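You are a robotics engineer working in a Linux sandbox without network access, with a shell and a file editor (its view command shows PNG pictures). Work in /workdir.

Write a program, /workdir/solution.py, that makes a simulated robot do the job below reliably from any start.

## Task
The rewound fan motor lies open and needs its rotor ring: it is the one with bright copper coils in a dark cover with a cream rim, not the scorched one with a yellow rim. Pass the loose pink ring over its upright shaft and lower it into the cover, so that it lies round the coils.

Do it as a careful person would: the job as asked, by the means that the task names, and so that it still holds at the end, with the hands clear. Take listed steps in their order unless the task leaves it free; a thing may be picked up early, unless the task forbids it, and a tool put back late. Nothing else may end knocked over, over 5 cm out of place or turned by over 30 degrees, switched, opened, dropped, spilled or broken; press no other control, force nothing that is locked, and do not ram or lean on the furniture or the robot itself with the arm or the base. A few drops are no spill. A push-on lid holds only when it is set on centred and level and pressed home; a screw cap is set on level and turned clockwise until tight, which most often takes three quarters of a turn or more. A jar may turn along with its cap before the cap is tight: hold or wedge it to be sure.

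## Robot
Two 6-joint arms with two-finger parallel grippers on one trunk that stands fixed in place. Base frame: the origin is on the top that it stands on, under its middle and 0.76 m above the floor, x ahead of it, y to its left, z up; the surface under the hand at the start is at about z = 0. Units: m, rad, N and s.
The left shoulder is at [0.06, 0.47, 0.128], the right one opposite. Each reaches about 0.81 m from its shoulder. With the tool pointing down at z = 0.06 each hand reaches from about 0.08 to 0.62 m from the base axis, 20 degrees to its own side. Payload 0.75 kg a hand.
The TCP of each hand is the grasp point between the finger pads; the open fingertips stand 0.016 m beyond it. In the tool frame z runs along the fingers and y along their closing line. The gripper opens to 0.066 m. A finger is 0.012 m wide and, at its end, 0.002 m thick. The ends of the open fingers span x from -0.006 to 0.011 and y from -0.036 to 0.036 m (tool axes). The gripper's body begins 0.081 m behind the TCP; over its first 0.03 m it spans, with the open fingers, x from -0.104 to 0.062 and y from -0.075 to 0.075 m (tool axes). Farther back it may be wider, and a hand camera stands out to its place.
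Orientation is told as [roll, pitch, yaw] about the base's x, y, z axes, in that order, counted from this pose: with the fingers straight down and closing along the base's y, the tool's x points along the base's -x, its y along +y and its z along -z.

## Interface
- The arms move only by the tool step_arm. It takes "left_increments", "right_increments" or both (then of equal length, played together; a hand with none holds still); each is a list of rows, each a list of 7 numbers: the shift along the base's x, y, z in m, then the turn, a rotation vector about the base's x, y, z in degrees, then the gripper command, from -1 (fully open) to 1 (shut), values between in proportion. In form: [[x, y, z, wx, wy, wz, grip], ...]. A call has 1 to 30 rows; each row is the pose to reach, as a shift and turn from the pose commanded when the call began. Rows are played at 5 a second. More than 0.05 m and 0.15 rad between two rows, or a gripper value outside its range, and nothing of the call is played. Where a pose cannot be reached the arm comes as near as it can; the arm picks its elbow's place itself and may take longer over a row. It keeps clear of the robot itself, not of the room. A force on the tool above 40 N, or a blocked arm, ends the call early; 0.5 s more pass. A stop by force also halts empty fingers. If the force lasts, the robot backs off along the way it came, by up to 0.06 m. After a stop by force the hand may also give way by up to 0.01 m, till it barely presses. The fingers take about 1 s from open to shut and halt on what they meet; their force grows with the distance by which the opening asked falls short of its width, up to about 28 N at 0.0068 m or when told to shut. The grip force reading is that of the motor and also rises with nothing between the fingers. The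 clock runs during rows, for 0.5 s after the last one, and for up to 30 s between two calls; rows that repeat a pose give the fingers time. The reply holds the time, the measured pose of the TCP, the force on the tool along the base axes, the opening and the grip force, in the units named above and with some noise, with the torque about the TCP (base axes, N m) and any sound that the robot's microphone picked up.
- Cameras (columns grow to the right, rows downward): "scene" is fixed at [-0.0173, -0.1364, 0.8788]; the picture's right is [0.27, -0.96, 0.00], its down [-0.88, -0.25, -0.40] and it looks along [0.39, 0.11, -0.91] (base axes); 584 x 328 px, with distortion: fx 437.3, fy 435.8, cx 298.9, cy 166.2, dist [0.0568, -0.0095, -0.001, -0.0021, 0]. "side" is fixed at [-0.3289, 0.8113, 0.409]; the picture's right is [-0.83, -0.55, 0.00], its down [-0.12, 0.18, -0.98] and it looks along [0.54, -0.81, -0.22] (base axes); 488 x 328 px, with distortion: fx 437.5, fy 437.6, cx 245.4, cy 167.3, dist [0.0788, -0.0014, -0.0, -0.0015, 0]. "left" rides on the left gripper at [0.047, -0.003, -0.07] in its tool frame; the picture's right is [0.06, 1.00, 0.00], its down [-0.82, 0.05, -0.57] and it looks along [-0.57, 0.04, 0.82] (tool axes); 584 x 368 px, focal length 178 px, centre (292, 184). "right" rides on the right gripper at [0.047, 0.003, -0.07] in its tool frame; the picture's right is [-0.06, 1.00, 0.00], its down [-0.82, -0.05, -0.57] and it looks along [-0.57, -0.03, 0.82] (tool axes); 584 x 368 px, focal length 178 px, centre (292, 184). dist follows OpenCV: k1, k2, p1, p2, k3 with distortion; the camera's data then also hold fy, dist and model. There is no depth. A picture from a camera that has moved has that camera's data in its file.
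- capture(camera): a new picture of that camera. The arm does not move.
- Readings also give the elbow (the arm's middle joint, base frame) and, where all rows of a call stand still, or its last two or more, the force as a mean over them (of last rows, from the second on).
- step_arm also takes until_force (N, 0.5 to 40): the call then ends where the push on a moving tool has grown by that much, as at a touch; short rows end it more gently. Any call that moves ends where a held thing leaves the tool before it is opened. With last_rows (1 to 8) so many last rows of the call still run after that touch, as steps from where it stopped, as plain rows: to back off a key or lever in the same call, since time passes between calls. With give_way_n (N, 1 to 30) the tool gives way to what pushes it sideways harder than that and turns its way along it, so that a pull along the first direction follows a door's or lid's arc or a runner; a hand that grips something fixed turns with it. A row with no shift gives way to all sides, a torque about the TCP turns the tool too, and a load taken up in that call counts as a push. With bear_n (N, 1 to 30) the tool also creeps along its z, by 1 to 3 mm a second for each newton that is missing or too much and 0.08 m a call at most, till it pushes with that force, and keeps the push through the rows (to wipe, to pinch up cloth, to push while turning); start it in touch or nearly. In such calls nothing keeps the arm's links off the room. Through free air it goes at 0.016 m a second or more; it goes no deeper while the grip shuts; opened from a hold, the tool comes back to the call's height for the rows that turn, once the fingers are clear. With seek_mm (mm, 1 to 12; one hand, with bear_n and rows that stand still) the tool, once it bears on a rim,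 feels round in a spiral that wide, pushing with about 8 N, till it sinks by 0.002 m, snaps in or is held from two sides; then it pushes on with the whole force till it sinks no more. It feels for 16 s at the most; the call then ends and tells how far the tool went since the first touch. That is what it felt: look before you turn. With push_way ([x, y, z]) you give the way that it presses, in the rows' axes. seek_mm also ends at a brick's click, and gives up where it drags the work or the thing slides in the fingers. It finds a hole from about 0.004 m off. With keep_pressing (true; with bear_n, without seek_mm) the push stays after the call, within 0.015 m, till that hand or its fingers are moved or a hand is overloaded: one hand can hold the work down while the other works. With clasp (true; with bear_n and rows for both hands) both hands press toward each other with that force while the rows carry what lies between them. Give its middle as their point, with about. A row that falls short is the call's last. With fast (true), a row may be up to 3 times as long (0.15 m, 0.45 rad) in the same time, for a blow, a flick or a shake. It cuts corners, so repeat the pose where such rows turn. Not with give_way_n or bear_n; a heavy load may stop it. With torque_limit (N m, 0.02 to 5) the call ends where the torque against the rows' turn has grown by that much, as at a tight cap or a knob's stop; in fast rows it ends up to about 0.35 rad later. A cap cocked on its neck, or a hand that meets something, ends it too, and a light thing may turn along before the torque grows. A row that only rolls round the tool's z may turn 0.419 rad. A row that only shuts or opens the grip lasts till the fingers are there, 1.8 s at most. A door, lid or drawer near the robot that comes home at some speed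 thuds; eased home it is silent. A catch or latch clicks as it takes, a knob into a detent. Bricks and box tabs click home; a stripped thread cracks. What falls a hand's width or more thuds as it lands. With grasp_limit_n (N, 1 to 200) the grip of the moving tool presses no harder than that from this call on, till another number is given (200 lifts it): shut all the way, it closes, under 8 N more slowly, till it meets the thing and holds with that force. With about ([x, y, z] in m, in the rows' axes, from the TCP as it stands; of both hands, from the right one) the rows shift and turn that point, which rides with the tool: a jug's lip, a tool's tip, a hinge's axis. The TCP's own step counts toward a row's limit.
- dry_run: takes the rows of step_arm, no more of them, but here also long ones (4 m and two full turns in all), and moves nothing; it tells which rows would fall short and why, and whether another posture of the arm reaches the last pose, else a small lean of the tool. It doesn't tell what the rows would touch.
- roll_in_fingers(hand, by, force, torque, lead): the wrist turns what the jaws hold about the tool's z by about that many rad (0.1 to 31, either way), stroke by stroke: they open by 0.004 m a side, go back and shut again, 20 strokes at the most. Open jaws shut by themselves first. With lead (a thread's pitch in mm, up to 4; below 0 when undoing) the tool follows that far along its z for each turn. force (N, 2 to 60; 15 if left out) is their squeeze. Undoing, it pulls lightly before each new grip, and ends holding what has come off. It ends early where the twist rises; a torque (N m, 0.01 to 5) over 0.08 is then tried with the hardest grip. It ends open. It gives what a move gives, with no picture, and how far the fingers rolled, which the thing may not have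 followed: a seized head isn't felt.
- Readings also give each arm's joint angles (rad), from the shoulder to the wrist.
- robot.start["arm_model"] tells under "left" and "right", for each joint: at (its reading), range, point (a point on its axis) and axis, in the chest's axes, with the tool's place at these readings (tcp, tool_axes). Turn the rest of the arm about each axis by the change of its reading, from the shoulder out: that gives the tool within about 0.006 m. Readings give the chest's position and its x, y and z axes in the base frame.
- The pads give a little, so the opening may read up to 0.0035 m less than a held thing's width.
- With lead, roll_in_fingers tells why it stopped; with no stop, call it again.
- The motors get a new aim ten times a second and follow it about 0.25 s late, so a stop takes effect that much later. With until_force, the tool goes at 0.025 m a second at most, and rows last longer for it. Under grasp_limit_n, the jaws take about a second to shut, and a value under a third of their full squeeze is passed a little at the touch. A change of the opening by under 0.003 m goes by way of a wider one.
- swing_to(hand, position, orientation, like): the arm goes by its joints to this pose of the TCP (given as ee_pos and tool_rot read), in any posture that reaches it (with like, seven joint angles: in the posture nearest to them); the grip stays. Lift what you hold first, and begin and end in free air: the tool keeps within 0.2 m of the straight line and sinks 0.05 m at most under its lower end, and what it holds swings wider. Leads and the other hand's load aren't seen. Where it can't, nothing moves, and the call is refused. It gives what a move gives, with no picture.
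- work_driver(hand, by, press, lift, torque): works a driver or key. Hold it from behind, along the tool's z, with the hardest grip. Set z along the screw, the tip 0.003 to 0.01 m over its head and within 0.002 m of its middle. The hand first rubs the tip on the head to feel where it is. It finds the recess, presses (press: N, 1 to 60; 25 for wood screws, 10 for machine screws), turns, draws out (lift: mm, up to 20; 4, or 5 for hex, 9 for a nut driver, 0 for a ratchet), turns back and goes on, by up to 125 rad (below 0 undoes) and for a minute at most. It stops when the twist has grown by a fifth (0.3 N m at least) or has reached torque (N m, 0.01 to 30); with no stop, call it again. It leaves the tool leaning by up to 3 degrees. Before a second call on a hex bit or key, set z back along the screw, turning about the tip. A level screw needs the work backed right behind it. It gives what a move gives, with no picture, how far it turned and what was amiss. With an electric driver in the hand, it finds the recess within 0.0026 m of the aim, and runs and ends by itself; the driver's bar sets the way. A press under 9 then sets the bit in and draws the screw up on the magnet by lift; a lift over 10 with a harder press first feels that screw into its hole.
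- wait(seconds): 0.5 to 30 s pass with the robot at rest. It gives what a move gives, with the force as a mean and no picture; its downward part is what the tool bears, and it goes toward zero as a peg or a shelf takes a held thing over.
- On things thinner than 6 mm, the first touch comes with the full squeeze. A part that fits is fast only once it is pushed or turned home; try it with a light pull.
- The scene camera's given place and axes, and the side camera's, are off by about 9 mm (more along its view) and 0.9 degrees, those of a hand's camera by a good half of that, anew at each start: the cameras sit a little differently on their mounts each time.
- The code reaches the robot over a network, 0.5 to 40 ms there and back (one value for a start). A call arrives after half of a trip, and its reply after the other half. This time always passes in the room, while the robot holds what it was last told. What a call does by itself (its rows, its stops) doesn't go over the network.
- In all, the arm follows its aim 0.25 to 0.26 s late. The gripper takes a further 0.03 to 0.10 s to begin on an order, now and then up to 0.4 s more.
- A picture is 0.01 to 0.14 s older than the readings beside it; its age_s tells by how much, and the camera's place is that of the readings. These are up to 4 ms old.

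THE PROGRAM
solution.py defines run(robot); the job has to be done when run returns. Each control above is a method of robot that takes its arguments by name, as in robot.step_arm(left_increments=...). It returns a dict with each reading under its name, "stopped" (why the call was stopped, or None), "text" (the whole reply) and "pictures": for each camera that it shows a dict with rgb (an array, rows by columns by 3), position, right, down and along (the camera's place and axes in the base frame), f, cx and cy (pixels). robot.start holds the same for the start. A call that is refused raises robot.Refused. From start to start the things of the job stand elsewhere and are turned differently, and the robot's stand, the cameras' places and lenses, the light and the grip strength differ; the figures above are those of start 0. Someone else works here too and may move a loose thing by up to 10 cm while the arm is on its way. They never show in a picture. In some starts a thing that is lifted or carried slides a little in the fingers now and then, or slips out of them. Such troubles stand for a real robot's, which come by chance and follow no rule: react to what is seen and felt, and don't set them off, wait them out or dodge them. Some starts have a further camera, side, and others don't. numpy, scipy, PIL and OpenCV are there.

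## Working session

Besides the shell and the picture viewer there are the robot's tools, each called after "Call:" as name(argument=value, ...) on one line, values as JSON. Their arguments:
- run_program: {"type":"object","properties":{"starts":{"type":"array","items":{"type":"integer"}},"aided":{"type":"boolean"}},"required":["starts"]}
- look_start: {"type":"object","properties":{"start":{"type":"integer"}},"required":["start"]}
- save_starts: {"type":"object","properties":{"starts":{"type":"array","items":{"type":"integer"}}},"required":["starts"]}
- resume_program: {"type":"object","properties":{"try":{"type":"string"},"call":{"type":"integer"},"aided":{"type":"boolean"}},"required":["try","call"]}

Start 0 reads:
clock: 0.0
left_ee_pos: [0.3445, 0.0832, 0.2203]
left_tool_rot: [0.012, 0.007, -0.002]
left_ft_force: [-0.1, 0.4, 0.0]
left_wrist_torque: [-0.07, -0.03, -0.04]
left_opening: 0.0661
left_finger_force: 0.0
left_joint angles: [0.937, 0.464, 0.0, 0.939, -0.002, 1.754, 0.935]
left_elbow: [0.1703, 0.3205, 0.372]
right_ee_pos: [0.3348, -0.2512, 0.2224]
right_tool_rot: [-0.009, 0.007, 0.002]
right_ft_force: [-0.4, 0.5, -0.7]
right_wrist_torque: [0.05, -0.02, -0.02]
right_opening: 0.0662
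right_finger_force: 0.1
right_joint angles: [0.674, -0.021, 0.0, 1.614, -0.002, 1.559, 0.672]
right_elbow: [0.1051, -0.4396, 0.4296]
chest position: [0.0002, -0.0001, 0.1281]
chest axes: [[1.0, 0.0, 0.0], [0.0, 1.0, 0.0], [0.0, 0.0, 1.0]]
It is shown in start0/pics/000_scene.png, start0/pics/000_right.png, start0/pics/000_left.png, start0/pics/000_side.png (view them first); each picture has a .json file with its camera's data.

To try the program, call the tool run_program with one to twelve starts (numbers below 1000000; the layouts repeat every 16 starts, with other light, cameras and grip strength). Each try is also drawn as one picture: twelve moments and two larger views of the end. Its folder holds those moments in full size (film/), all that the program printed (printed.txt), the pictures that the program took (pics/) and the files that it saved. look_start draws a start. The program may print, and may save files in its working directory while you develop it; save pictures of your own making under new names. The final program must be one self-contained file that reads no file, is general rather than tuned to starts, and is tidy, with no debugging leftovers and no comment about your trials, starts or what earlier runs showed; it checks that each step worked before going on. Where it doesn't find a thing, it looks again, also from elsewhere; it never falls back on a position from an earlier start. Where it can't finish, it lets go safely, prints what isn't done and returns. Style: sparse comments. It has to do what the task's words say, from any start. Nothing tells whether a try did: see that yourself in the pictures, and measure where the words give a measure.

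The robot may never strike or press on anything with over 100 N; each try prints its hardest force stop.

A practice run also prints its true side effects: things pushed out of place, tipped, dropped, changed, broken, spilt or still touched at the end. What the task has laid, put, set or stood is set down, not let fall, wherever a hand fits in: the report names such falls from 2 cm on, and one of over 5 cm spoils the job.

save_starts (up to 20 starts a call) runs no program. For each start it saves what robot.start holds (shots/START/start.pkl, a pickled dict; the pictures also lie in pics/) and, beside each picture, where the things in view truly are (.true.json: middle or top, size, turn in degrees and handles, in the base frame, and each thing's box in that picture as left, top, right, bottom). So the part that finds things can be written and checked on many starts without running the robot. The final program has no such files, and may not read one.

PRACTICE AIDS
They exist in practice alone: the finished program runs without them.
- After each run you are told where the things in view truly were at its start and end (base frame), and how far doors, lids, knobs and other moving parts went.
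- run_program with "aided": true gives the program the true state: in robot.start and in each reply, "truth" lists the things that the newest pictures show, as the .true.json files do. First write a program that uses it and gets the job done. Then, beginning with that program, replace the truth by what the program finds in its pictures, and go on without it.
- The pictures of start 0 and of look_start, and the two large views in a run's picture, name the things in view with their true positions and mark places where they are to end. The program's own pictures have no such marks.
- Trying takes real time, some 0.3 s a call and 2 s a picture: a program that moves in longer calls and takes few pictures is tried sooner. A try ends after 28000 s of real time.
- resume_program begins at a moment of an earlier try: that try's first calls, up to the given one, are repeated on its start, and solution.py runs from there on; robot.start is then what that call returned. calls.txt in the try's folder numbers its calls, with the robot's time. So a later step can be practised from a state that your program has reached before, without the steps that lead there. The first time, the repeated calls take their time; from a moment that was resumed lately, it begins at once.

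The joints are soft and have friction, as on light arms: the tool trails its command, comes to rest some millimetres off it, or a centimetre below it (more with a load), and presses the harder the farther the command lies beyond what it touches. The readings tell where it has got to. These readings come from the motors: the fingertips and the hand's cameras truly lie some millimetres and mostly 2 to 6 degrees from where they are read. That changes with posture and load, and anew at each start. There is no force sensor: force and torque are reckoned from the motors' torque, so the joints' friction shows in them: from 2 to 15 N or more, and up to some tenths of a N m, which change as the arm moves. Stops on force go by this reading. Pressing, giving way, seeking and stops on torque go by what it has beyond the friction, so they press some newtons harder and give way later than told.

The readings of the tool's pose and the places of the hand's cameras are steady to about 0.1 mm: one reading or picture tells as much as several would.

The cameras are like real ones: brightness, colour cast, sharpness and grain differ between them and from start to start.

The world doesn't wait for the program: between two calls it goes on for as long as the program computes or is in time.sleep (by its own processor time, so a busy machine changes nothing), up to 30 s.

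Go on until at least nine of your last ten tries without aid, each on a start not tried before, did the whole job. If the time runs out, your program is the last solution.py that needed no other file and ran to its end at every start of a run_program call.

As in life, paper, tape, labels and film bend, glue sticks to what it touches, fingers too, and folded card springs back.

```bash
cd /workdir; ls -laR . | head -50; cat start0/pics/*.json; nproc; free -g; python3 -c "import cv2, scipy, numpy, sys; print(cv2.__version__, scipy.__version__, numpy.__version__, sys.version)"
```

```text
.:
total 16
drwxr-xr-x  4 agent agent 4096 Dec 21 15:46 .
drwxr-xr-x 22 root  root  4096 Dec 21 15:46 ..
drwxr-xr-x  2 agent agent 4096 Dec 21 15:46 pics
drwxr-xr-x  3 agent agent 4096 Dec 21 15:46 start0

./pics:
total 8
drwxr-xr-x 2 agent agent 4096 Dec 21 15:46 .
drwxr-xr-x 4 agent agent 4096 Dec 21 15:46 ..

./start0:
total 12
drwxr-xr-x 3 agent agent 4096 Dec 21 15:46 .
drwxr-xr-x 4 agent agent 4096 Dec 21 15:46 ..
drwxr-xr-x 2 agent agent 4096 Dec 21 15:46 pics

./start0/pics:
total 1144
drwxr-xr-x 2 agent agent   4096 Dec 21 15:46 .
drwxr-xr-x 3 agent agent   4096 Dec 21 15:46 ..
-rw-r--r-- 1 agent agent    197 Jan  1  1970 000_left.json
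-rw-r--r-- 1 agent agent 309670 Jan  1  1970 000_left.png
-rw-r--r-- 1 agent agent    199 Jan  1  1970 000_right.json
-rw-r--r-- 1 agent agent 296882 Jan  1  1970 000_right.png
-rw-r--r-- 1 agent agent    277 Jan  1  1970 000_scene.json
-rw-r--r-- 1 agent agent 296788 Jan  1  1970 000_scene.png
-rw-r--r-- 1 agent agent    276 Jan  1  1970 000_side.json
-rw-r--r-- 1 agent agent 237399 Jan  1  1970 000_side.png
{"position": [0.2987, 0.0794, 0.2907], "right": [-0.0583, 0.9982, 0.0134], "down": [0.8211, 0.0403, 0.5693], "along": [0.5677, 0.0443, -0.822], "f": 177.7, "cx": 292.0, "cy": 184.0, "age_s": 0.104}{"position": [0.287, -0.2478, 0.2932], "right": [0.059, 0.9982, -0.0082], "down": [0.8211, -0.0438, 0.5691], "along": [0.5677, -0.0402, -0.8222], "f": 177.7, "cx": 292.0, "cy": 184.0, "age_s": 0.101}{"position": [-0.0173, -0.1364, 0.8788], "right": [0.2699, -0.9629, 0.0], "down": [-0.8809, -0.2469, -0.4039], "along": [0.3889, 0.109, -0.9148], "f": 437.3, "cx": 298.9, "cy": 166.2, "fy": 435.8, "dist": [0.0568, -0.0095, -0.001, -0.0021, 0], "model": "radial", "age_s": 0.11}{"position": [-0.3289, 0.8113, 0.409], "right": [-0.8347, -0.5507, 0.0], "down": [-0.1197, 0.1814, -0.9761], "along": [0.5376, -0.8147, -0.2173], "f": 437.5, "cx": 245.4, "cy": 167.3, "fy": 437.6, "dist": [0.0788, -0.0014, -0.0, -0.0015, 0], "model": "radial", "age_s": 0.107}2
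               total        used        free      shared  buff/cache   available
Mem:               3           0           3           0           0           3
Swap:              0           0           0
4.12.0 1.16.1 2.3.5 3.13.15 (main, Aug  5 2026, 12:25:43) [GCC 15.3.0]
```

View /workdir/start0/pics/000_scene.png

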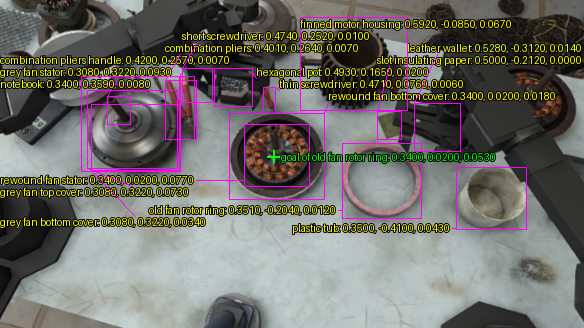

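View /workdir/start0/pics/000_right.png

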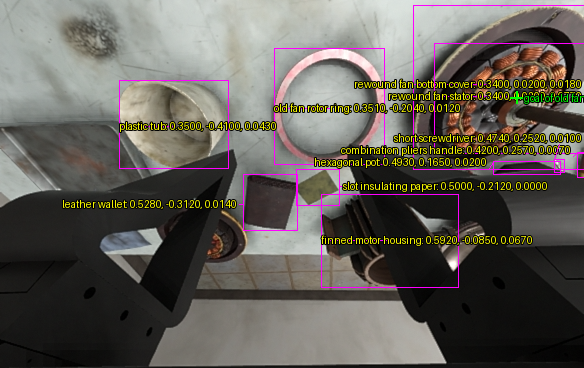

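View /workdir/start0/pics/000_left.png

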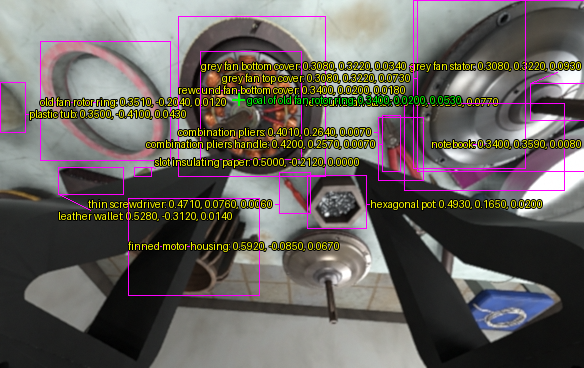

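View /workdir/start0/pics/000_side.png

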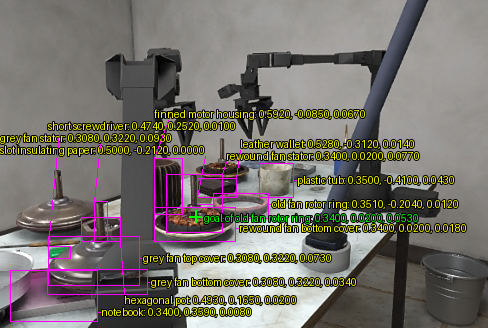

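Call:
save_starts(starts=[0,1,2,3,4,5,6,7,8,9,10,11,12,13,14,15])

```text
shots/0: start.pkl, pics/000_scene.true.json, pics/000_right.true.json, pics/000_left.true.json, pics/000_side.true.json
shots/1: start.pkl, pics/000_scene.true.json, pics/000_right.true.json, pics/000_left.true.json, pics/000_side.true.json
shots/2: start.pkl, pics/000_scene.true.json, pics/000_right.true.json, pics/000_left.true.json, pics/000_side.true.json
shots/3: start.pkl, pics/000_scene.true.json, pics/000_right.true.json, pics/000_left.true.json, pics/000_side.true.json
shots/4: start.pkl, pics/000_scene.true.json, pics/000_right.true.json, pics/000_left.true.json, pics/000_side.true.json
shots/5: start.pkl, pics/000_scene.true.json, pics/000_right.true.json, pics/000_left.true.json, pics/000_side.true.json
shots/6: start.pkl, pics/000_scene.true.json, pics/000_right.true.json, pics/000_left.true.json, pics/000_side.true.json
shots/7: start.pkl, pics/000_scene.true.json, pics/000_right.true.json, pics/000_left.true.json, pics/000_side.true.json
shots/8: start.pkl, pics/000_scene.true.json, pics/000_right.true.json, pics/000_left.true.json, pics/000_side.true.json
shots/9: start.pkl, pics/000_scene.true.json, pics/000_right.true.json, pics/000_left.true.json, pics/000_side.true.json
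shots/10: start.pkl, pics/000_scene.true.json, pics/000_right.true.json, pics/000_left.true.json, pics/000_side.true.json
shots/11: start.pkl, pics/000_scene.true.json, pics/000_right.true.json, pics/000_left.true.json, pics/000_side.true.json
shots/12: start.pkl, pics/000_scene.true.json, pics/000_right.true.json, pics/000_left.true.json, pics/000_side.true.json
shots/13: start.pkl, pics/000_scene.true.json, pics/000_right.true.json, pics/000_left.true.json, pics/000_side.true.json
shots/14: start.pkl, pics/000_scene.true.json, pics/000_right.true.json, pics/000_left.true.json, pics/000_side.true.json
shots/15: start.pkl, pics/000_scene.true.json, pics/000_right.true.json, pics/000_left.true.json, pics/000_side.true.json
```

```bash
cd /workdir; ls shots/0 shots/0/pics; cat shots/0/pics/000_scene.true.json; echo; python3 -c "
import pickle
d=pickle.load(open('shots/0/start.pkl','rb'))
for k,v in d.items():
    if k=='pictures':
        for c,p in v.items(): print(c,{a:(b if a!='rgb' else b.shape) for a,b in p.items()})
    else: print(k,v)
"
```

```text
shots/0:
pics
start.pkl

shots/0/pics:
000_left.json
000_left.png
000_left.true.json
000_right.json
000_right.png
000_right.true.json
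000_scene.json
000_scene.png
000_scene.true.json
000_side.json
000_side.png
000_side.true.json
{"time_s": 0.0, "things": [{"name": "old fan rotor ring", "centre": [0.351, -0.204, 0.012], "size": [0.162, 0.162, 0.025], "yaw": 89.0, "tilt": 0, "foot_top_z": [0.0, 0.025], "box": [342, 143, 421, 218]}, {"name": "rewound fan bottom cover", "centre": [0.34, 0.02, 0.018], "size": [0.2, 0.2, 0.036], "yaw": 90.0, "tilt": 0, "foot_top_z": [0.0, 0.036], "box": [229, 113, 324, 199]}, {"name": "rewound fan stator", "centre": [0.34, 0.02, 0.077], "size": [0.135, 0.135, 0.145], "yaw": 90.0, "tilt": 0, "foot_top_z": [0.005, 0.15], "box": [244, 124, 309, 186]}, {"name": "plastic tub", "centre": [0.35, -0.41, 0.043], "size": [0.108, 0.105, 0.087], "yaw": 90.0, "tilt": 0, "foot_top_z": [0.0, 0.087], "box": [456, 167, 526, 229]}, {"name": "thin screwdriver", "centre": [0.471, 0.076, 0.006], "size": [0.153, 0.013, 0.013], "yaw": -143.0, "tilt": 0, "foot_top_z": [0.0, 0.013], "box": [263, 87, 275, 113]}, {"name": "hexagonal pot", "centre": [0.493, 0.165, 0.02], "size": [0.108, 0.094, 0.04], "yaw": 96.0, "tilt": 0, "foot_top_z": [0.0, 0.04], "box": [214, 68, 252, 106]}, {"name": "slot insulating paper", "centre": [0.5, -0.212, 0.0], "corners": [[0.454, -0.197, 0.0], [0.495, -0.26, 0.0], [0.546, -0.227, 0.0], [0.505, -0.164, 0.0]], "top_z": 0.001, "box": [377, 111, 401, 139]}, {"name": "grey fan top cover", "centre": [0.308, 0.322, 0.073], "size": [0.18, 0.18, 0.043], "yaw": 130.0, "tilt": 0, "foot_top_z": [0.052, 0.095], "box": [87, 90, 177, 168]}, {"name": "combination pliers handle", "centre": [0.42, 0.257, 0.007], "moves": "turns", "axis": [0.0, 0.0, -1.0], "pivot": [0.374, 0.236, 0.006], "now": 0.0, "shut_open": [0.0, 32.0], "box": [179, 76, 194, 139]}, {"name": "leather wallet", "centre":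 [0.528, -0.312, 0.014], "size": [0.097, 0.112, 0.029], "yaw": 76.0, "tilt": 0, "foot_top_z": [0.0, 0.029], "box": [414, 103, 460, 151]}, {"name": "combination pliers", "centre": [0.401, 0.264, 0.007], "size": [0.16, 0.036, 0.017], "yaw": -144.0, "tilt": 0, "foot_top_z": [-0.001, 0.015], "box": [165, 80, 196, 139]}, {"name": "grey fan stator", "centre": [0.308, 0.322, 0.093], "size": [0.124, 0.124, 0.145], "yaw": 130.0, "tilt": 0, "foot_top_z": [0.021, 0.166], "box": [107, 96, 130, 124]}, {"name": "grey fan bottom cover", "centre": [0.308, 0.322, 0.034], "size": [0.184, 0.184, 0.036], "yaw": 130.0, "tilt": 0, "foot_top_z": [0.016, 0.052], "box": [91, 104, 179, 170]}, {"name": "short screwdriver", "centre": [0.474, 0.252, 0.01], "size": [0.123, 0.02, 0.02], "yaw": -128.0, "tilt": 0, "foot_top_z": [0.0, 0.02], "box": [182, 68, 212, 102]}, {"name": "finned motor housing", "centre": [0.592, -0.085, 0.067], "size": [0.228, 0.185, 0.135], "yaw": 90.0, "tilt": 0, "foot_top_z": [0.0, 0.135], "box": [300, 17, 407, 110]}, {"name": "notebook", "centre": [0.34, 0.359, 0.008], "size": [0.185, 0.14, 0.016], "yaw": 50.0, "tilt": 0, "foot_top_z": [0.0, 0.016], "box": [81, 76, 180, 171]}]}
stopped None
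text clock: 0.0
left_ee_pos: [0.3445, 0.0832, 0.2203]
left_tool_rot: [0.012, 0.007, -0.002]
left_ft_force: [-0.1, 0.4, 0.0]
left_wrist_torque: [-0.07, -0.03, -0.04]
left_opening: 0.0661
left_finger_force: 0.0
left_joint angles: [0.937, 0.464, 0.0, 0.939, -0.002, 1.754, 0.935]
left_elbow: [0.1703, 0.3205, 0.372]
right_ee_pos: [0.3348, -0.2512, 0.2224]
right_tool_rot: [-0.009, 0.007, 0.002]
right_ft_force: [-0.4, 0.5, -0.7]
right_wrist_torque: [0.05, -0.02, -0.02]
right_opening: 0.0662
right_finger_force: 0.1
right_joint angles: [0.674, -0.021, 0.0, 1.614, -0.002, 1.559, 0.672]
right_elbow: [0.1051, -0.4396, 0.4296]
chest position: [0.0002, -0.0001, 0.1281]
chest axes: [[1.0, 0.0, 0.0], [0.0, 1.0, 0.0], [0.0, 0.0, 1.0]]
clock 0.0
left_ee_pos [0.3445, 0.0832, 0.2203]
left_tool_rot [0.012, 0.007, -0.002]
left_ft_force [-0.1, 0.4, 0.0]
left_wrist_torque [-0.07, -0.03, -0.04]
left_opening 0.0661
left_finger_force 0.0
left_joint angles [0.937, 0.464, 0.0, 0.939, -0.002, 1.754, 0.935]
left_elbow [0.1703, 0.3205, 0.372]
right_ee_pos [0.3348, -0.2512, 0.2224]
right_tool_rot [-0.009, 0.007, 0.002]
right_ft_force [-0.4, 0.5, -0.7]
right_wrist_torque [0.05, -0.02, -0.02]
right_opening 0.0662
right_finger_force 0.1
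right_joint angles [0.674, -0.021, 0.0, 1.614, -0.002, 1.559, 0.672]
right_elbow [0.1051, -0.4396, 0.4296]
chest position [0.0002, -0.0001, 0.1281]
chest axes [[1.0, 0.0, 0.0], [0.0, 1.0, 0.0], [0.0, 0.0, 1.0]]
scene {'position': array([-0.0173, -0.1364,  0.8788]), 'right': array([ 0.2699, -0.9629,  0.    ]), 'down': array([-0.8809, -0.2469, -0.4039]), 'along': array([ 0.3889,  0.109 , -0.9148]), 'f': 437.3, 'cx': 298.9, 'cy': 166.2, 'fy': 435.8, 'dist': array([ 0.0568, -0.0095, -0.001 , -0.0021,  0.    ]), 'model': 'radial', 'age_s': 0.11, 'rgb': (328, 584, 3)}
right {'position': array([ 0.287 , -0.2478,  0.2932]), 'right': array([ 0.059 ,  0.9982, -0.0082]), 'down': array([ 0.8211, -0.0438,  0.5691]), 'along': array([ 0.5677, -0.0402, -0.8222]), 'f': 177.7, 'cx': 292.0, 'cy': 184.0, 'age_s': 0.101, 'rgb': (368, 584, 3)}
left {'position': array([0.2987, 0.0794, 0.2907]), 'right': array([-0.0583,  0.9982,  0.0134]), 'down': array([0.8211, 0.0403, 0.5693]), 'along': array([ 0.5677,  0.0443, -0.822 ]), 'f': 177.7, 'cx': 292.0, 'cy': 184.0, 'age_s': 0.104, 'rgb': (368, 584, 3)}
side {'position': array([-0.3289,  0.8113,  0.409 ]), 'right': array([-0.8347, -0.5507,  0.    ]), 'down': array([-0.1197,  0.1814, -0.9761]), 'along': array([ 0.5376, -0.8147, -0.2173]), 'f': 437.5, 'cx': 245.4, 'cy': 167.3, 'fy': 437.6, 'dist': array([ 0.0788, -0.0014, -0.    , -0.0015,  0.    ]), 'model': 'radial', 'age_s': 0.107, 'rgb': (328, 488, 3)}
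arm_model {'left': {'at': [0.93707, 0.46338, 0.0, 0.93916, -0.00105, 1.75406, 0.9348], 'range': [[-3.05433, 3.05433], [-1.81514, 1.22173], [0.0, 0.0], [0.03491, 3.10669], [-3.05433, 3.05433], [-1.8326, 2.19911], [-3.05433, 3.05433]], 'point': [[0.06, 0.47, -0.048], [0.06, 0.47, 0.0], [0.06, 0.47, 0.0], [0.171, 0.319, 0.2418], [0.2877, 0.1601, 0.2752], [0.3461, 0.0807, 0.292], [0.3453, 0.082, 0.1873]], 'axis': [[0.0, 0.0, -1.0], [0.8058, 0.5922, 0.0], [0.0, 0.0, 0.0], [0.8058, 0.5922, 0.0], [-0.5838, 0.7944, -0.1674], [0.8057, 0.5923, 0.0011], [0.0081, -0.0128, 0.9999]], 'slides': [False, False, False, False, False, False, False], 'tcp': [0.3446, 0.0832, 0.0923], 'tool_axes': [[-1.0, 0.0012, 0.0073], [0.0013, 0.9999, 0.0128], [-0.0073, 0.0128, -0.9999]]}, 'right': {'at': [0.67317, -0.02077, 0.0, 1.61478, -0.00105, 1.55893, 0.67143], 'range': [[-3.05433, 3.05433], [-1.81514, 1.22173], [0.0, 0.0], [0.03491, 3.10669], [-3.05433, 3.05433], [-1.8326, 2.19911], [-3.05433, 3.05433]], 'point': [[0.06, -0.47, -0.048], [0.06, -0.47, 0.0], [0.06, -0.47, 0.0], [0.1017, -0.4368, 0.3012], [0.258, -0.3121, 0.2966], [0.3362, -0.2497, 0.2942], [0.3353, -0.2506, 0.1895]], 'axis': [[0.0, 0.0, 1.0], [-0.6235, 0.7818, 0.0], [0.0, 0.0, 0.0], [-0.6235, 0.7818, 0.0], [0.7816, 0.6234, -0.0232], [-0.6235, 0.7818, -0.0011], [-0.0081, -0.0079, -0.9999]], 'slides': [False, False, False, False, False, False, False], 'tcp': [0.3346, -0.2513, 0.0945], 'tool_axes': [[-1.0, -0.001, 0.0073], [-0.0011, 1.0, -0.0079], [-0.0073, -0.0079, -0.9999]]}}
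```

```bash
cd /workdir; mkdir -p dev; cat > dev/ov.py <<'E'
import pickle, json, numpy as np, cv2, glob
ims=[]
for s in range(16):
    d=pickle.load(open(f'shots/{s}/start.pkl','rb'))
    T={}
    for f in glob.glob(f'shots/{s}/pics/*.true.json'):
        for t in json.load(open(f))['things']: T[t['name']]=t
    print(s, [k for k in d if isinstance(d[k],dict) and 'rgb' in d[k]], d['left_ee_pos'], d['right_ee_pos'], d['scene']['position'], d['scene']['along'], d['scene']['rgb'].shape, d['scene']['f'])
    for n,t in T.items():
        if 'ring' in n or 'rewound' in n or 'scorch' in n or 'burn' in n: print('   ',n,t['centre'],t['size'],t['foot_top_z'],t['yaw'],t['tilt'])
    print('    others', [(n,t['centre'][:2]) for n,t in T.items() if not('ring' in n or 'rewound' in n)])
    im=d['scene']['rgb'][...,::-1].copy()
    c=np.zeros((368,600,3),np.uint8); h,w=im.shape[:2]; c[:min(h,368),:min(w,600)]=im[:368,:600]
    cv2.putText(c,str(s),(5,20),0,0.7,(0,255,255),2)
    ims.append(c)
for k in range(2):
    cv2.imwrite(f'dev/ov{k}.png',np.vstack([np.hstack(ims[k*8+i*2:k*8+i*2+2]) for i in range(4)]))
E
python3 dev/ov.py
```

```text
Traceback (most recent call last):
  File "/workdir/dev/ov.py", line 8, in <module>
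    print(s, [k for k in d if isinstance(d[k],dict) and 'rgb' in d[k]], d['left_ee_pos'], d['right_ee_pos'], d['scene']['position'], d['scene']['along'], d['scene']['rgb'].shape, d['scene']['f'])
                                                                                                             ~^^^^^^^^^
KeyError: 'scene'
```

View /workdir/dev/ov0.png

```text
The path /workdir/dev/ov0.png does not exist. Please provide a valid path.
```

View /workdir/dev/ov1.png

```text
The path /workdir/dev/ov1.png does not exist. Please provide a valid path.
```

```bash
cd /workdir; sed -i "s/^    T={}/    d.update(d['pictures']); T={}/" dev/ov.py; python3 dev/ov.py
```

```text
0 ['scene', 'right', 'left', 'side'] [0.3445, 0.0832, 0.2203] [0.3348, -0.2512, 0.2224] [-0.0173 -0.1364  0.8788] [ 0.3889  0.109  -0.9148] (328, 584, 3) 437.3
    old fan rotor ring [0.351, -0.204, 0.012] [0.162, 0.162, 0.025] [0.0, 0.025] 89.0 0
    rewound fan bottom cover [0.34, 0.02, 0.018] [0.2, 0.2, 0.036] [0.0, 0.036] 90.0 0
    rewound fan stator [0.34, 0.02, 0.077] [0.135, 0.135, 0.145] [0.005, 0.15] 90.0 0
    others [('plastic tub', [0.35, -0.41]), ('thin screwdriver', [0.471, 0.076]), ('hexagonal pot', [0.493, 0.165]), ('slot insulating paper', [0.5, -0.212]), ('grey fan top cover', [0.308, 0.322]), ('combination pliers handle', [0.42, 0.257]), ('leather wallet', [0.528, -0.312]), ('combination pliers', [0.401, 0.264]), ('grey fan stator', [0.308, 0.322]), ('grey fan bottom cover', [0.308, 0.322]), ('short screwdriver', [0.474, 0.252]), ('finned motor housing', [0.592, -0.085]), ('notebook', [0.34, 0.359])]
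1 ['scene', 'right', 'left', 'side'] [0.3309, 0.1273, 0.2213] [0.3262, -0.1361, 0.2212] [-0.0245 -0.0201  0.8721] [ 3.740e-01 -7.000e-04 -9.274e-01] (328, 584, 3) 437.3
    old fan rotor ring [0.311, -0.136, 0.012] [0.162, 0.162, 0.025] [0.0, 0.025] -7.0 0
    rewound fan bottom cover [0.34, 0.07, 0.018] [0.2, 0.2, 0.036] [0.0, 0.036] 90.0 0
    rewound fan stator [0.34, 0.07, 0.077] [0.135, 0.135, 0.145] [0.005, 0.15] 90.0 0
    others [('thin screwdriver', [0.471, 0.126]), ('hexagonal pot', [0.493, 0.215]), ('slot insulating paper', [0.5, -0.162]), ('grey fan top cover', [0.308, 0.372]), ('plastic tub', [0.35, -0.36]), ('combination pliers handle', [0.42, 0.307]), ('grey fan stator', [0.308, 0.372]), ('combination pliers', [0.401, 0.314]), ('grey fan bottom cover', [0.308, 0.372]), ('leather wallet', [0.528, -0.262]), ('finned motor housing', [0.592, -0.035]), ('short screwdriver', [0.474, 0.302]), ('notebook', [0.34, 0.409])]
2 ['scene', 'right', 'left', 'side'] [0.3375, 0.1082, 0.2209] [0.3864, -0.2516, 0.2217] [ 0.01   -0.0947  0.9082] [ 0.2697  0.0386 -0.9622] (328, 584, 3) 437.3
    old fan rotor ring [0.296, -0.187, 0.012] [0.162, 0.162, 0.025] [0.0, 0.025] 80.0 0
    rewound fan bottom cover [0.29, 0.02, 0.018] [0.2, 0.2, 0.036] [0.0, 0.036] 90.0 0
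    rewound fan stator [0.29, 0.02, 0.077] [0.135, 0.135, 0.145] [0.005, 0.15] 90.0 0
    others [('slot insulating paper', [0.45, -0.212]), ('leather wallet', [0.478, -0.312]), ('hexagonal pot', [0.443, 0.165]), ('thin screwdriver', [0.421, 0.076]), ('plastic tub', [0.3, -0.41]), ('combination pliers handle', [0.37, 0.257]), ('finned motor housing', [0.542, -0.085]), ('combination pliers', [0.351, 0.264]), ('grey fan top cover', [0.258, 0.322]), ('grey fan stator', [0.258, 0.322]), ('short screwdriver', [0.424, 0.252]), ('grey fan bottom cover', [0.258, 0.322]), ('old fan top cover', [0.603, 0.168])]
3 ['scene', 'right', 'left', 'side'] [0.3101, 0.1723, 0.2779] [0.3462, -0.0737, 0.221] [0.1113 0.0654 0.9104] [ 0.1023 -0.1134 -0.9883] (328, 584, 3) 437.3
    old fan rotor ring [0.225, -0.119, 0.012] [0.162, 0.162, 0.025] [0.0, 0.025] 81.0 0
    rewound fan bottom cover [0.34, 0.12, 0.018] [0.2, 0.2, 0.036] [0.0, 0.036] 90.0 0
    rewound fan stator [0.34, 0.12, 0.077] [0.135, 0.135, 0.145] [0.005, 0.15] 90.0 0
    others [('slot insulating paper', [0.5, -0.112]), ('finned motor housing', [0.592, 0.015]), ('plastic tub', [0.35, -0.31]), ('leather wallet', [0.528, -0.212]), ('grey fan top cover', [0.308, 0.422]), ('thin screwdriver', [0.471, 0.176]), ('hexagonal pot', [0.493, 0.265]), ('grey fan stator', [0.308, 0.422]), ('combination pliers handle', [0.419, 0.358]), ('grey fan bottom cover', [0.308, 0.422]), ('combination pliers', [0.401, 0.364]), ('short screwdriver', [0.474, 0.352]), ('notebook', [0.34, 0.459])]
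4 ['scene', 'right', 'left', 'side'] [0.3391, 0.1021, 0.2212] [0.2998, -0.1881, 0.2604] [0.0254 0.0988 0.879 ] [ 0.2623 -0.2438 -0.9337] (328, 584, 3) 437.3
    old fan rotor ring [0.268, -0.238, 0.012] [0.162, 0.162, 0.025] [0.0, 0.025] -165.0 0
    rewound fan bottom cover [0.34, 0.02, 0.018] [0.2, 0.2, 0.036] [0.0, 0.036] 90.0 0
    rewound fan stator [0.34, 0.02, 0.077] [0.135, 0.135, 0.145] [0.005, 0.15] 90.0 0
    others [('hexagonal pot', [0.493, 0.165]), ('thin screwdriver', [0.471, 0.076]), ('grey fan top cover', [0.308, 0.322]), ('combination pliers handle', [0.419, 0.258]), ('grey fan stator', [0.308, 0.322]), ('combination pliers', [0.401, 0.264]), ('grey fan bottom cover', [0.308, 0.322]), ('short screwdriver', [0.474, 0.252]), ('plastic tub', [0.35, -0.41]), ('slot insulating paper', [0.5, -0.212]), ('notebook', [0.34, 0.359]), ('finned motor housing', [0.592, -0.085]), ('pin punch', [0.46, 0.35])]
5 ['scene', 'right', 'left', 'side'] [0.3447, 0.0826, 0.2428] [0.2929, -0.1999, 0.2952] [ 0.0714 -0.0144  0.921 ] [ 0.1972 -0.06   -0.9785] (328, 584, 3) 437.3
    old fan rotor ring [0.297, -0.24, 0.012] [0.162, 0.162, 0.025] [0.0, 0.025] -17.0 0
    rewound fan bottom cover [0.34, 0.02, 0.018] [0.2, 0.2, 0.036] [0.0, 0.036] 90.0 0
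    rewound fan stator [0.34, 0.02, 0.077] [0.135, 0.135, 0.145] [0.005, 0.15] 90.0 0
    others [('thin screwdriver', [0.471, 0.076]), ('hexagonal pot', [0.493, 0.165]), ('grey fan top cover', [0.308, 0.322]), ('combination pliers handle', [0.419, 0.258]), ('grey fan stator', [0.308, 0.322]), ('combination pliers', [0.401, 0.264]), ('grey fan bottom cover', [0.308, 0.322]), ('short screwdriver', [0.474, 0.252]), ('plastic tub', [0.35, -0.41]), ('finned motor housing', [0.592, -0.085]), ('notebook', [0.34, 0.359]), ('slot insulating paper', [0.5, -0.212]), ('old fan top cover', [0.653, 0.168])]
6 ['scene', 'right', 'left', 'side'] [0.302, 0.1854, 0.2437] [0.349, -0.0607, 0.242] [-0.0201 -0.0379  0.8828] [ 0.3426  0.0536 -0.938 ] (328, 584, 3) 437.3
    old fan rotor ring [0.288, -0.103, 0.012] [0.162, 0.162, 0.025] [0.0, 0.025] -76.0 0
    rewound fan bottom cover [0.34, 0.12, 0.018] [0.2, 0.2, 0.036] [0.0, 0.036] 90.0 0
    rewound fan stator [0.34, 0.12, 0.077] [0.135, 0.135, 0.145] [0.005, 0.15] 90.0 0
    others [('slot insulating paper', [0.5, -0.112]), ('grey fan top cover', [0.308, 0.422]), ('finned motor housing', [0.592, 0.015]), ('thin screwdriver', [0.471, 0.176]), ('grey fan stator', [0.308, 0.422]), ('hexagonal pot', [0.493, 0.265]), ('combination pliers handle', [0.419, 0.358]), ('grey fan bottom cover', [0.308, 0.422]), ('plastic tub', [0.35, -0.31]), ('combination pliers', [0.401, 0.364]), ('leather wallet', [0.528, -0.212]), ('short screwdriver', [0.474, 0.352]), ('notebook', [0.34, 0.459])]
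7 ['scene', 'right', 'left', 'side'] [0.3471, 0.0714, 0.2199] [0.2931, -0.1995, 0.2841] [ 0.0219 -0.1164  0.9155] [ 0.2734  0.047  -0.9608] (328, 584, 3) 437.3
    old fan rotor ring [0.281, -0.229, 0.012] [0.162, 0.162, 0.025] [0.0, 0.025] -118.0 0
    rewound fan bottom cover [0.34, 0.02, 0.018] [0.2, 0.2, 0.036] [0.0, 0.036] 90.0 0
    rewound fan stator [0.34, 0.02, 0.077] [0.135, 0.135, 0.145] [0.005, 0.15] 90.0 0
    others [('thin screwdriver', [0.471, 0.076]), ('hexagonal pot', [0.493, 0.165]), ('combination pliers handle', [0.419, 0.258]), ('grey fan top cover', [0.308, 0.322]), ('combination pliers', [0.401, 0.264]), ('grey fan stator', [0.308, 0.322]), ('grey fan bottom cover', [0.308, 0.322]), ('short screwdriver', [0.474, 0.252]), ('finned motor housing', [0.592, -0.085]), ('plastic tub', [0.35, -0.41]), ('slot insulating paper', [0.5, -0.212]), ('notebook', [0.34, 0.359]), ('old fan top cover', [0.653, 0.168])]
8 ['scene', 'right', 'left', 'side'] [0.3238, 0.2658, 0.2973] [0.3517, -0.0438, 0.22] [0.0331 0.0427 0.9086] [ 0.2434  0.0063 -0.9699] (328, 584, 3) 437.3
    old fan rotor ring [0.266, -0.108, 0.012] [0.162, 0.162, 0.025] [0.0, 0.025] 178.0 0
    rewound fan bottom cover [0.34, 0.17, 0.018] [0.2, 0.2, 0.036] [0.0, 0.036] 90.0 0
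    rewound fan stator [0.34, 0.17, 0.077] [0.135, 0.135, 0.145] [0.005, 0.15] 90.0 0
    others [('slot insulating paper', [0.5, -0.062]), ('plastic tub', [0.35, -0.26]), ('leather wallet', [0.528, -0.162]), ('finned motor housing', [0.592, 0.065]), ('grey fan top cover', [0.308, 0.472]), ('grey fan stator', [0.308, 0.472]), ('hexagonal pot', [0.493, 0.315]), ('grey fan bottom cover', [0.308, 0.472]), ('combination pliers handle', [0.419, 0.408]), ('thin screwdriver', [0.471, 0.226]), ('combination pliers', [0.401, 0.414]), ('short screwdriver', [0.474, 0.402]), ('notebook', [0.34, 0.509])]
9 ['scene', 'right', 'left', 'side'] [0.3271, 0.1365, 0.2213] [0.3187, -0.1537, 0.222] [-0.0149 -0.1     0.8933] [ 0.3124  0.1083 -0.9438] (328, 584, 3) 437.3
    old fan rotor ring [0.306, -0.132, 0.012] [0.162, 0.162, 0.025] [0.0, 0.025] -89.0 0
    rewound fan bottom cover [0.29, 0.07, 0.018] [0.2, 0.2, 0.036] [0.0, 0.036] 90.0 0
    rewound fan stator [0.29, 0.07, 0.077] [0.135, 0.135, 0.145] [0.005, 0.15] 90.0 0
    others [('thin screwdriver', [0.421, 0.126]), ('hexagonal pot', [0.443, 0.215]), ('slot insulating paper', [0.45, -0.162]), ('plastic tub', [0.3, -0.36]), ('combination pliers handle', [0.37, 0.307]), ('leather wallet', [0.478, -0.262]), ('combination pliers', [0.351, 0.314]), ('finned motor housing', [0.542, -0.035]), ('grey fan top cover', [0.258, 0.372]), ('grey fan stator', [0.258, 0.372]), ('short screwdriver', [0.424, 0.302]), ('grey fan bottom cover', [0.258, 0.372]), ('old fan top cover', [0.603, 0.218])]
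10 ['scene', 'right', 'left', 'side'] [0.2837, 0.2123, 0.3059] [0.2813, -0.0712, 0.2753] [-0.0427 -0.147   0.8593] [ 0.3265  0.1859 -0.9267] (328, 584, 3) 333.8
    old fan rotor ring [0.204, -0.101, 0.012] [0.162, 0.162, 0.025] [0.0, 0.025] -99.0 0
    rewound fan bottom cover [0.34, 0.12, 0.018] [0.2, 0.2, 0.036] [0.0, 0.036] 90.0 0
    rewound fan stator [0.34, 0.12, 0.077] [0.135, 0.135, 0.145] [0.005, 0.15] 90.0 0
    others [('grey fan top cover', [0.308, 0.422]), ('grey fan stator', [0.308, 0.422]), ('plastic tub', [0.35, -0.31]), ('grey fan bottom cover', [0.308, 0.422]), ('slot insulating paper', [0.5, -0.112]), ('combination pliers handle', [0.419, 0.358]), ('hexagonal pot', [0.493, 0.265]), ('combination pliers', [0.401, 0.364]), ('thin screwdriver', [0.471, 0.176]), ('finned motor housing', [0.592, 0.015]), ('leather wallet', [0.528, -0.212]), ('notebook', [0.34, 0.459]), ('short screwdriver', [0.474, 0.352])]
11 ['scene', 'right', 'left', 'side'] [0.3497, 0.0586, 0.2204] [0.415, -0.2832, 0.2221] [ 0.1985 -0.0288  0.9284] [ 0.0807 -0.0655 -0.9946] (328, 584, 3) 377.3
    old fan rotor ring [0.35, -0.199, 0.012] [0.162, 0.162, 0.025] [0.0, 0.025] -179.0 0
    rewound fan bottom cover [0.34, 0.02, 0.018] [0.2, 0.2, 0.036] [0.0, 0.036] 90.0 0
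    rewound fan stator [0.34, 0.02, 0.077] [0.135, 0.135, 0.145] [0.005, 0.15] 90.0 0
    burnt fan stator [0.61, -0.47, 0.077] [0.135, 0.135, 0.145] [0.005, 0.15] 110.0 0
    others [('plastic tub', [0.35, -0.41]), ('leather wallet', [0.528, -0.312]), ('slot insulating paper', [0.5, -0.212]), ('thin screwdriver', [0.471, 0.076]), ('hexagonal pot', [0.493, 0.165]), ('finned motor housing', [0.592, -0.085]), ('combination pliers handle', [0.42, 0.257]), ('grey fan top cover', [0.308, 0.322]), ('combination pliers', [0.401, 0.264]), ('grey fan stator', [0.308, 0.322]), ('grey fan bottom cover', [0.308, 0.322]), ('burnt fan stator', [0.61, -0.47]), ('short screwdriver', [0.474, 0.252])]
12 ['scene', 'right', 'left', 'side'] [0.3437, 0.0862, 0.2202] [0.3984, -0.2517, 0.2213] [ 0.0509 -0.2096  0.8963] [ 0.2028  0.225  -0.953 ] (328, 584, 3) 437.3
    old fan rotor ring [0.262, -0.187, 0.012] [0.162, 0.162, 0.025] [0.0, 0.025] -100.0 0
    rewound fan bottom cover [0.29, 0.02, 0.018] [0.2, 0.2, 0.036] [0.0, 0.036] 90.0 0
    rewound fan stator [0.29, 0.02, 0.077] [0.135, 0.135, 0.145] [0.005, 0.15] 90.0 0
    others [('leather wallet', [0.478, -0.312]), ('slot insulating paper', [0.45, -0.212]), ('thin screwdriver', [0.421, 0.076]), ('hexagonal pot', [0.443, 0.165]), ('finned motor housing', [0.542, -0.085]), ('plastic tub', [0.3, -0.41]), ('combination pliers handle', [0.37, 0.257]), ('combination pliers', [0.351, 0.264]), ('grey fan top cover', [0.258, 0.322]), ('short screwdriver', [0.424, 0.252]), ('grey fan stator', [0.258, 0.322]), ('grey fan bottom cover', [0.258, 0.322]), ('old fan top cover', [0.603, 0.168])]
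13 ['scene', 'right', 'left', 'side'] [0.3397, 0.1011, 0.2205] [0.3092, -0.1716, 0.2874] [ 0.0143 -0.124   0.9082] [ 0.275   0.0975 -0.9565] (328, 584, 3) 412.0
    old fan rotor ring [0.267, -0.175, 0.012] [0.162, 0.162, 0.025] [0.0, 0.025] -65.0 0
    rewound fan bottom cover [0.34, 0.07, 0.018] [0.2, 0.2, 0.036] [0.0, 0.036] 90.0 0
    rewound fan stator [0.34, 0.07, 0.077] [0.135, 0.135, 0.145] [0.005, 0.15] 90.0 0
    others [('thin screwdriver', [0.471, 0.126]), ('hexagonal pot', [0.493, 0.215]), ('combination pliers handle', [0.42, 0.307]), ('grey fan top cover', [0.308, 0.372]), ('combination pliers', [0.401, 0.314]), ('plastic tub', [0.35, -0.36]), ('grey fan stator', [0.308, 0.372]), ('finned motor housing', [0.592, -0.035]), ('grey fan bottom cover', [0.308, 0.372]), ('short screwdriver', [0.474, 0.302]), ('slot insulating paper', [0.5, -0.162]), ('leather wallet', [0.528, -0.262]), ('old fan top cover', [0.653, 0.218])]
14 ['scene', 'right', 'left', 'side'] [0.3371, 0.1089, 0.2216] [0.3055, -0.1786, 0.247] [0.031  0.076  0.9079] [ 0.2486 -0.17   -0.9536] (328, 584, 3) 437.3
    old fan rotor ring [0.292, -0.18, 0.012] [0.162, 0.162, 0.025] [0.0, 0.025] 155.0 0
    rewound fan bottom cover [0.34, 0.07, 0.018] [0.2, 0.2, 0.036] [0.0, 0.036] 90.0 0
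    rewound fan stator [0.34, 0.07, 0.077] [0.135, 0.135, 0.145] [0.005, 0.15] 90.0 0
    others [('thin screwdriver', [0.471, 0.126]), ('hexagonal pot', [0.493, 0.215]), ('plastic tub', [0.35, -0.36]), ('combination pliers handle', [0.419, 0.308]), ('grey fan top cover', [0.308, 0.372]), ('combination pliers', [0.401, 0.314]), ('slot insulating paper', [0.5, -0.162]), ('grey fan stator', [0.308, 0.372]), ('finned motor housing', [0.592, -0.035]), ('grey fan bottom cover', [0.308, 0.372]), ('leather wallet', [0.528, -0.262]), ('short screwdriver', [0.474, 0.302]), ('notebook', [0.34, 0.409])]
15 ['scene', 'right', 'left', 'side'] [0.3334, 0.1204, 0.221] [0.3276, -0.1351, 0.2219] [-0.0281 -0.0164  0.898 ] [ 0.2965 -0.0354 -0.9544] (328, 584, 3) 437.3
    old fan rotor ring [0.215, -0.177, 0.012] [0.162, 0.162, 0.025] [0.0, 0.025] 145.0 0
    rewound fan bottom cover [0.34, 0.07, 0.018] [0.2, 0.2, 0.036] [0.0, 0.036] 90.0 0
    rewound fan stator [0.34, 0.07, 0.077] [0.135, 0.135, 0.145] [0.005, 0.15] 90.0 0
    others [('thin screwdriver', [0.471, 0.126]), ('hexagonal pot', [0.493, 0.215]), ('slot insulating paper', [0.5, -0.162]), ('plastic tub', [0.35, -0.36]), ('combination pliers handle', [0.42, 0.307]), ('grey fan top cover', [0.308, 0.372]), ('combination pliers', [0.401, 0.314]), ('grey fan stator', [0.308, 0.372]), ('finned motor housing', [0.592, -0.035]), ('leather wallet', [0.528, -0.262]), ('grey fan bottom cover', [0.308, 0.372]), ('short screwdriver', [0.474, 0.302]), ('notebook', [0.34, 0.409])]
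```

View /workdir/dev/ov0.png

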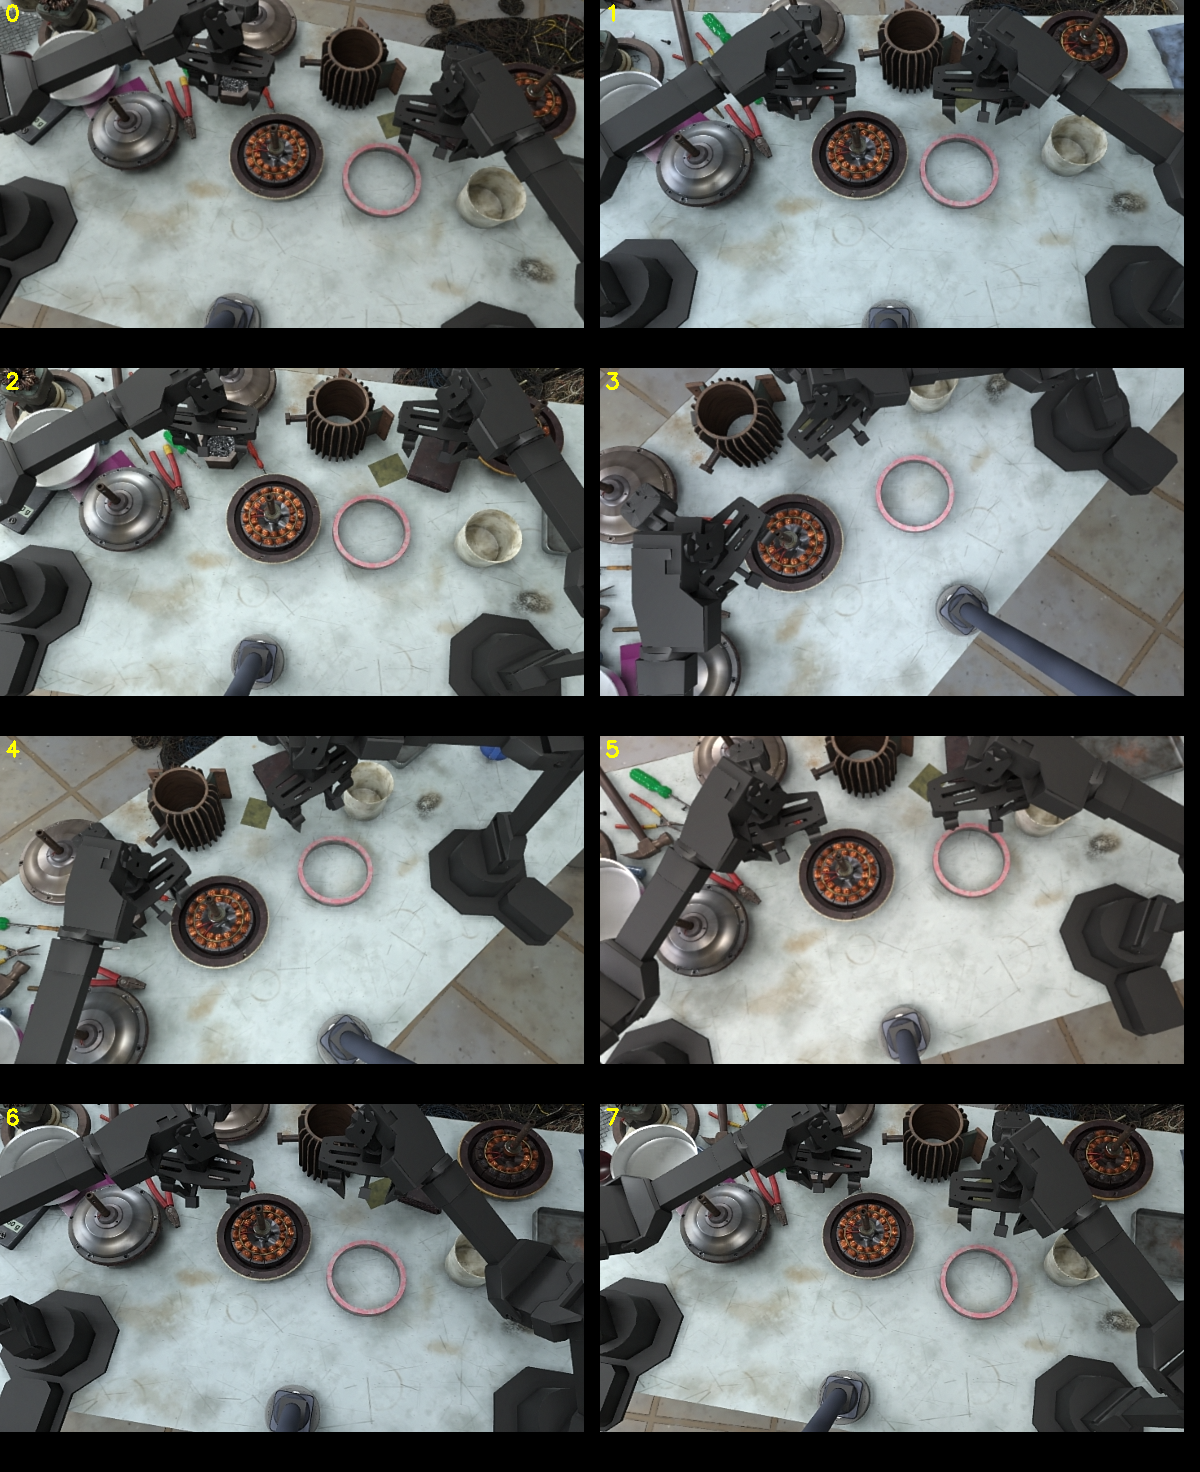

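View /workdir/dev/ov1.png

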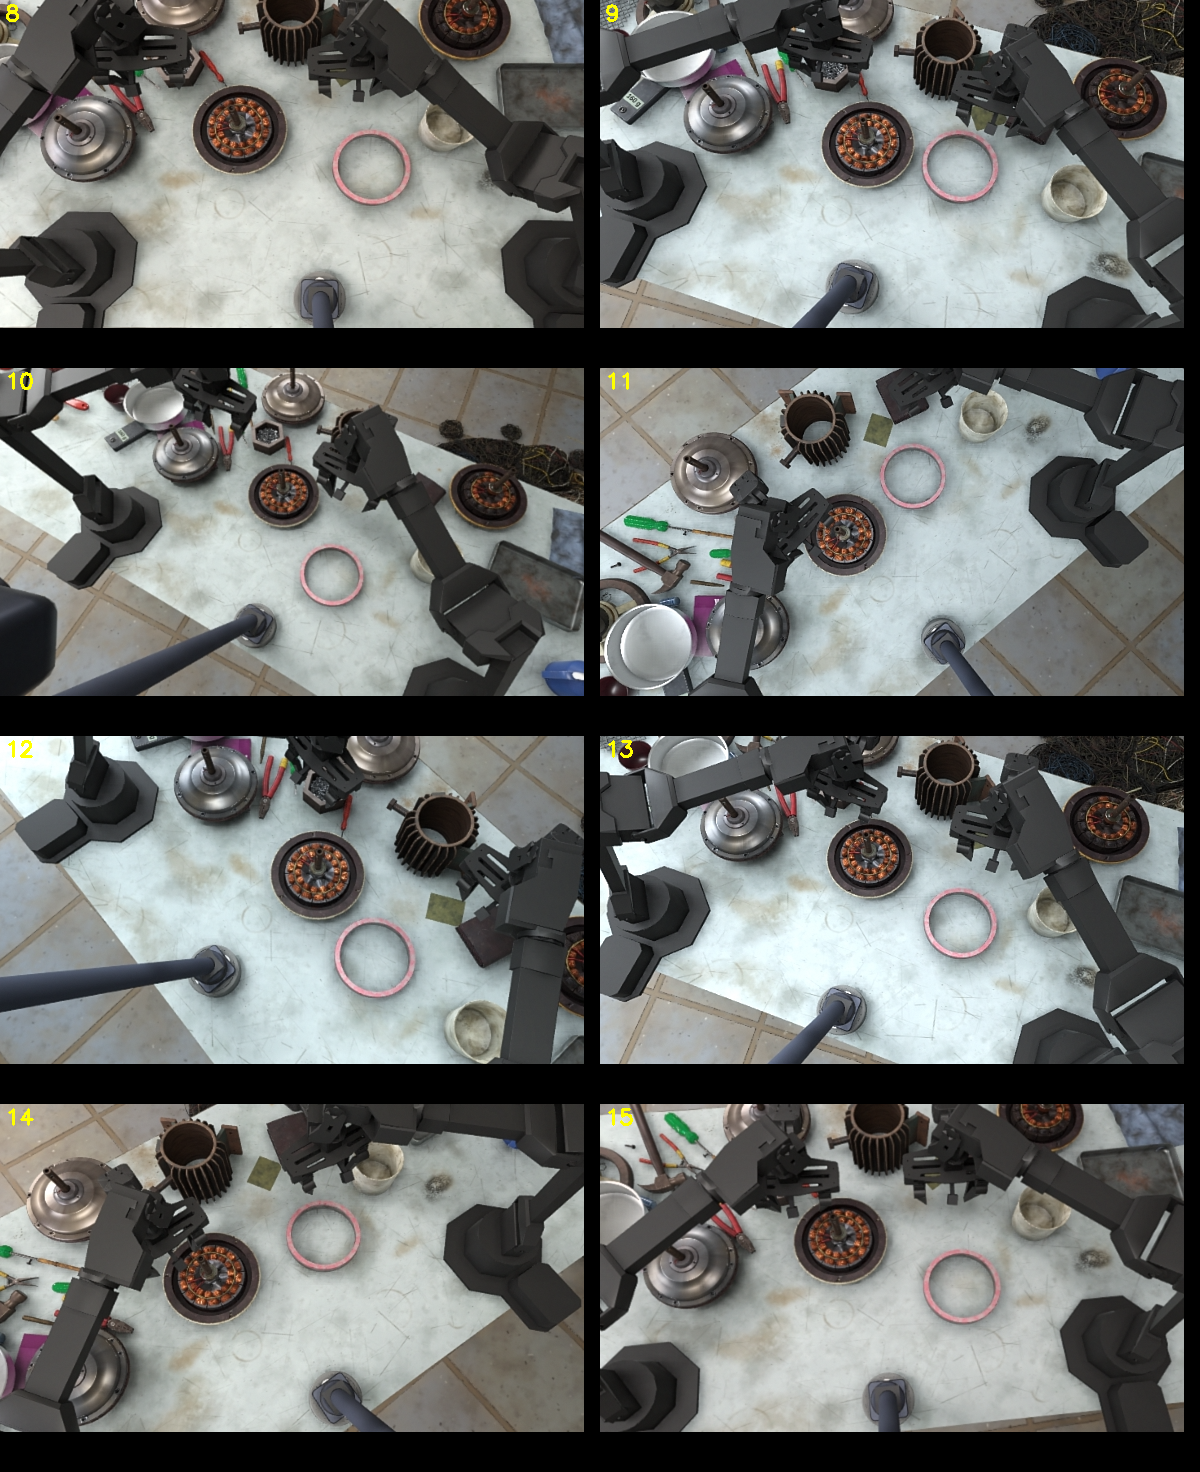

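```bash
cd /workdir; cat > dev/z.py <<'E'
import pickle, numpy as np, cv2
def L(s): return pickle.load(open(f'shots/{s}/start.pkl','rb'))['pictures']
a=L(0)['left']['rgb'][0:200,150:380,::-1]
b=L(0)['right']['rgb'][0:200,260:584,::-1]
c=L(1)['left']['rgb'][0:200,150:380,::-1]
d=L(0)['side']['rgb'][130:260,130:300,::-1]
r=lambda x,k:cv2.resize(x,None,fx=k,fy=k,interpolation=cv2.INTER_CUBIC)
cv2.imwrite('dev/z0.png',r(a,4)); cv2.imwrite('dev/z1.png',r(b,4)); cv2.imwrite('dev/z2.png',r(d,6))
E
python3 dev/z.py
```

```text
(no output)
```

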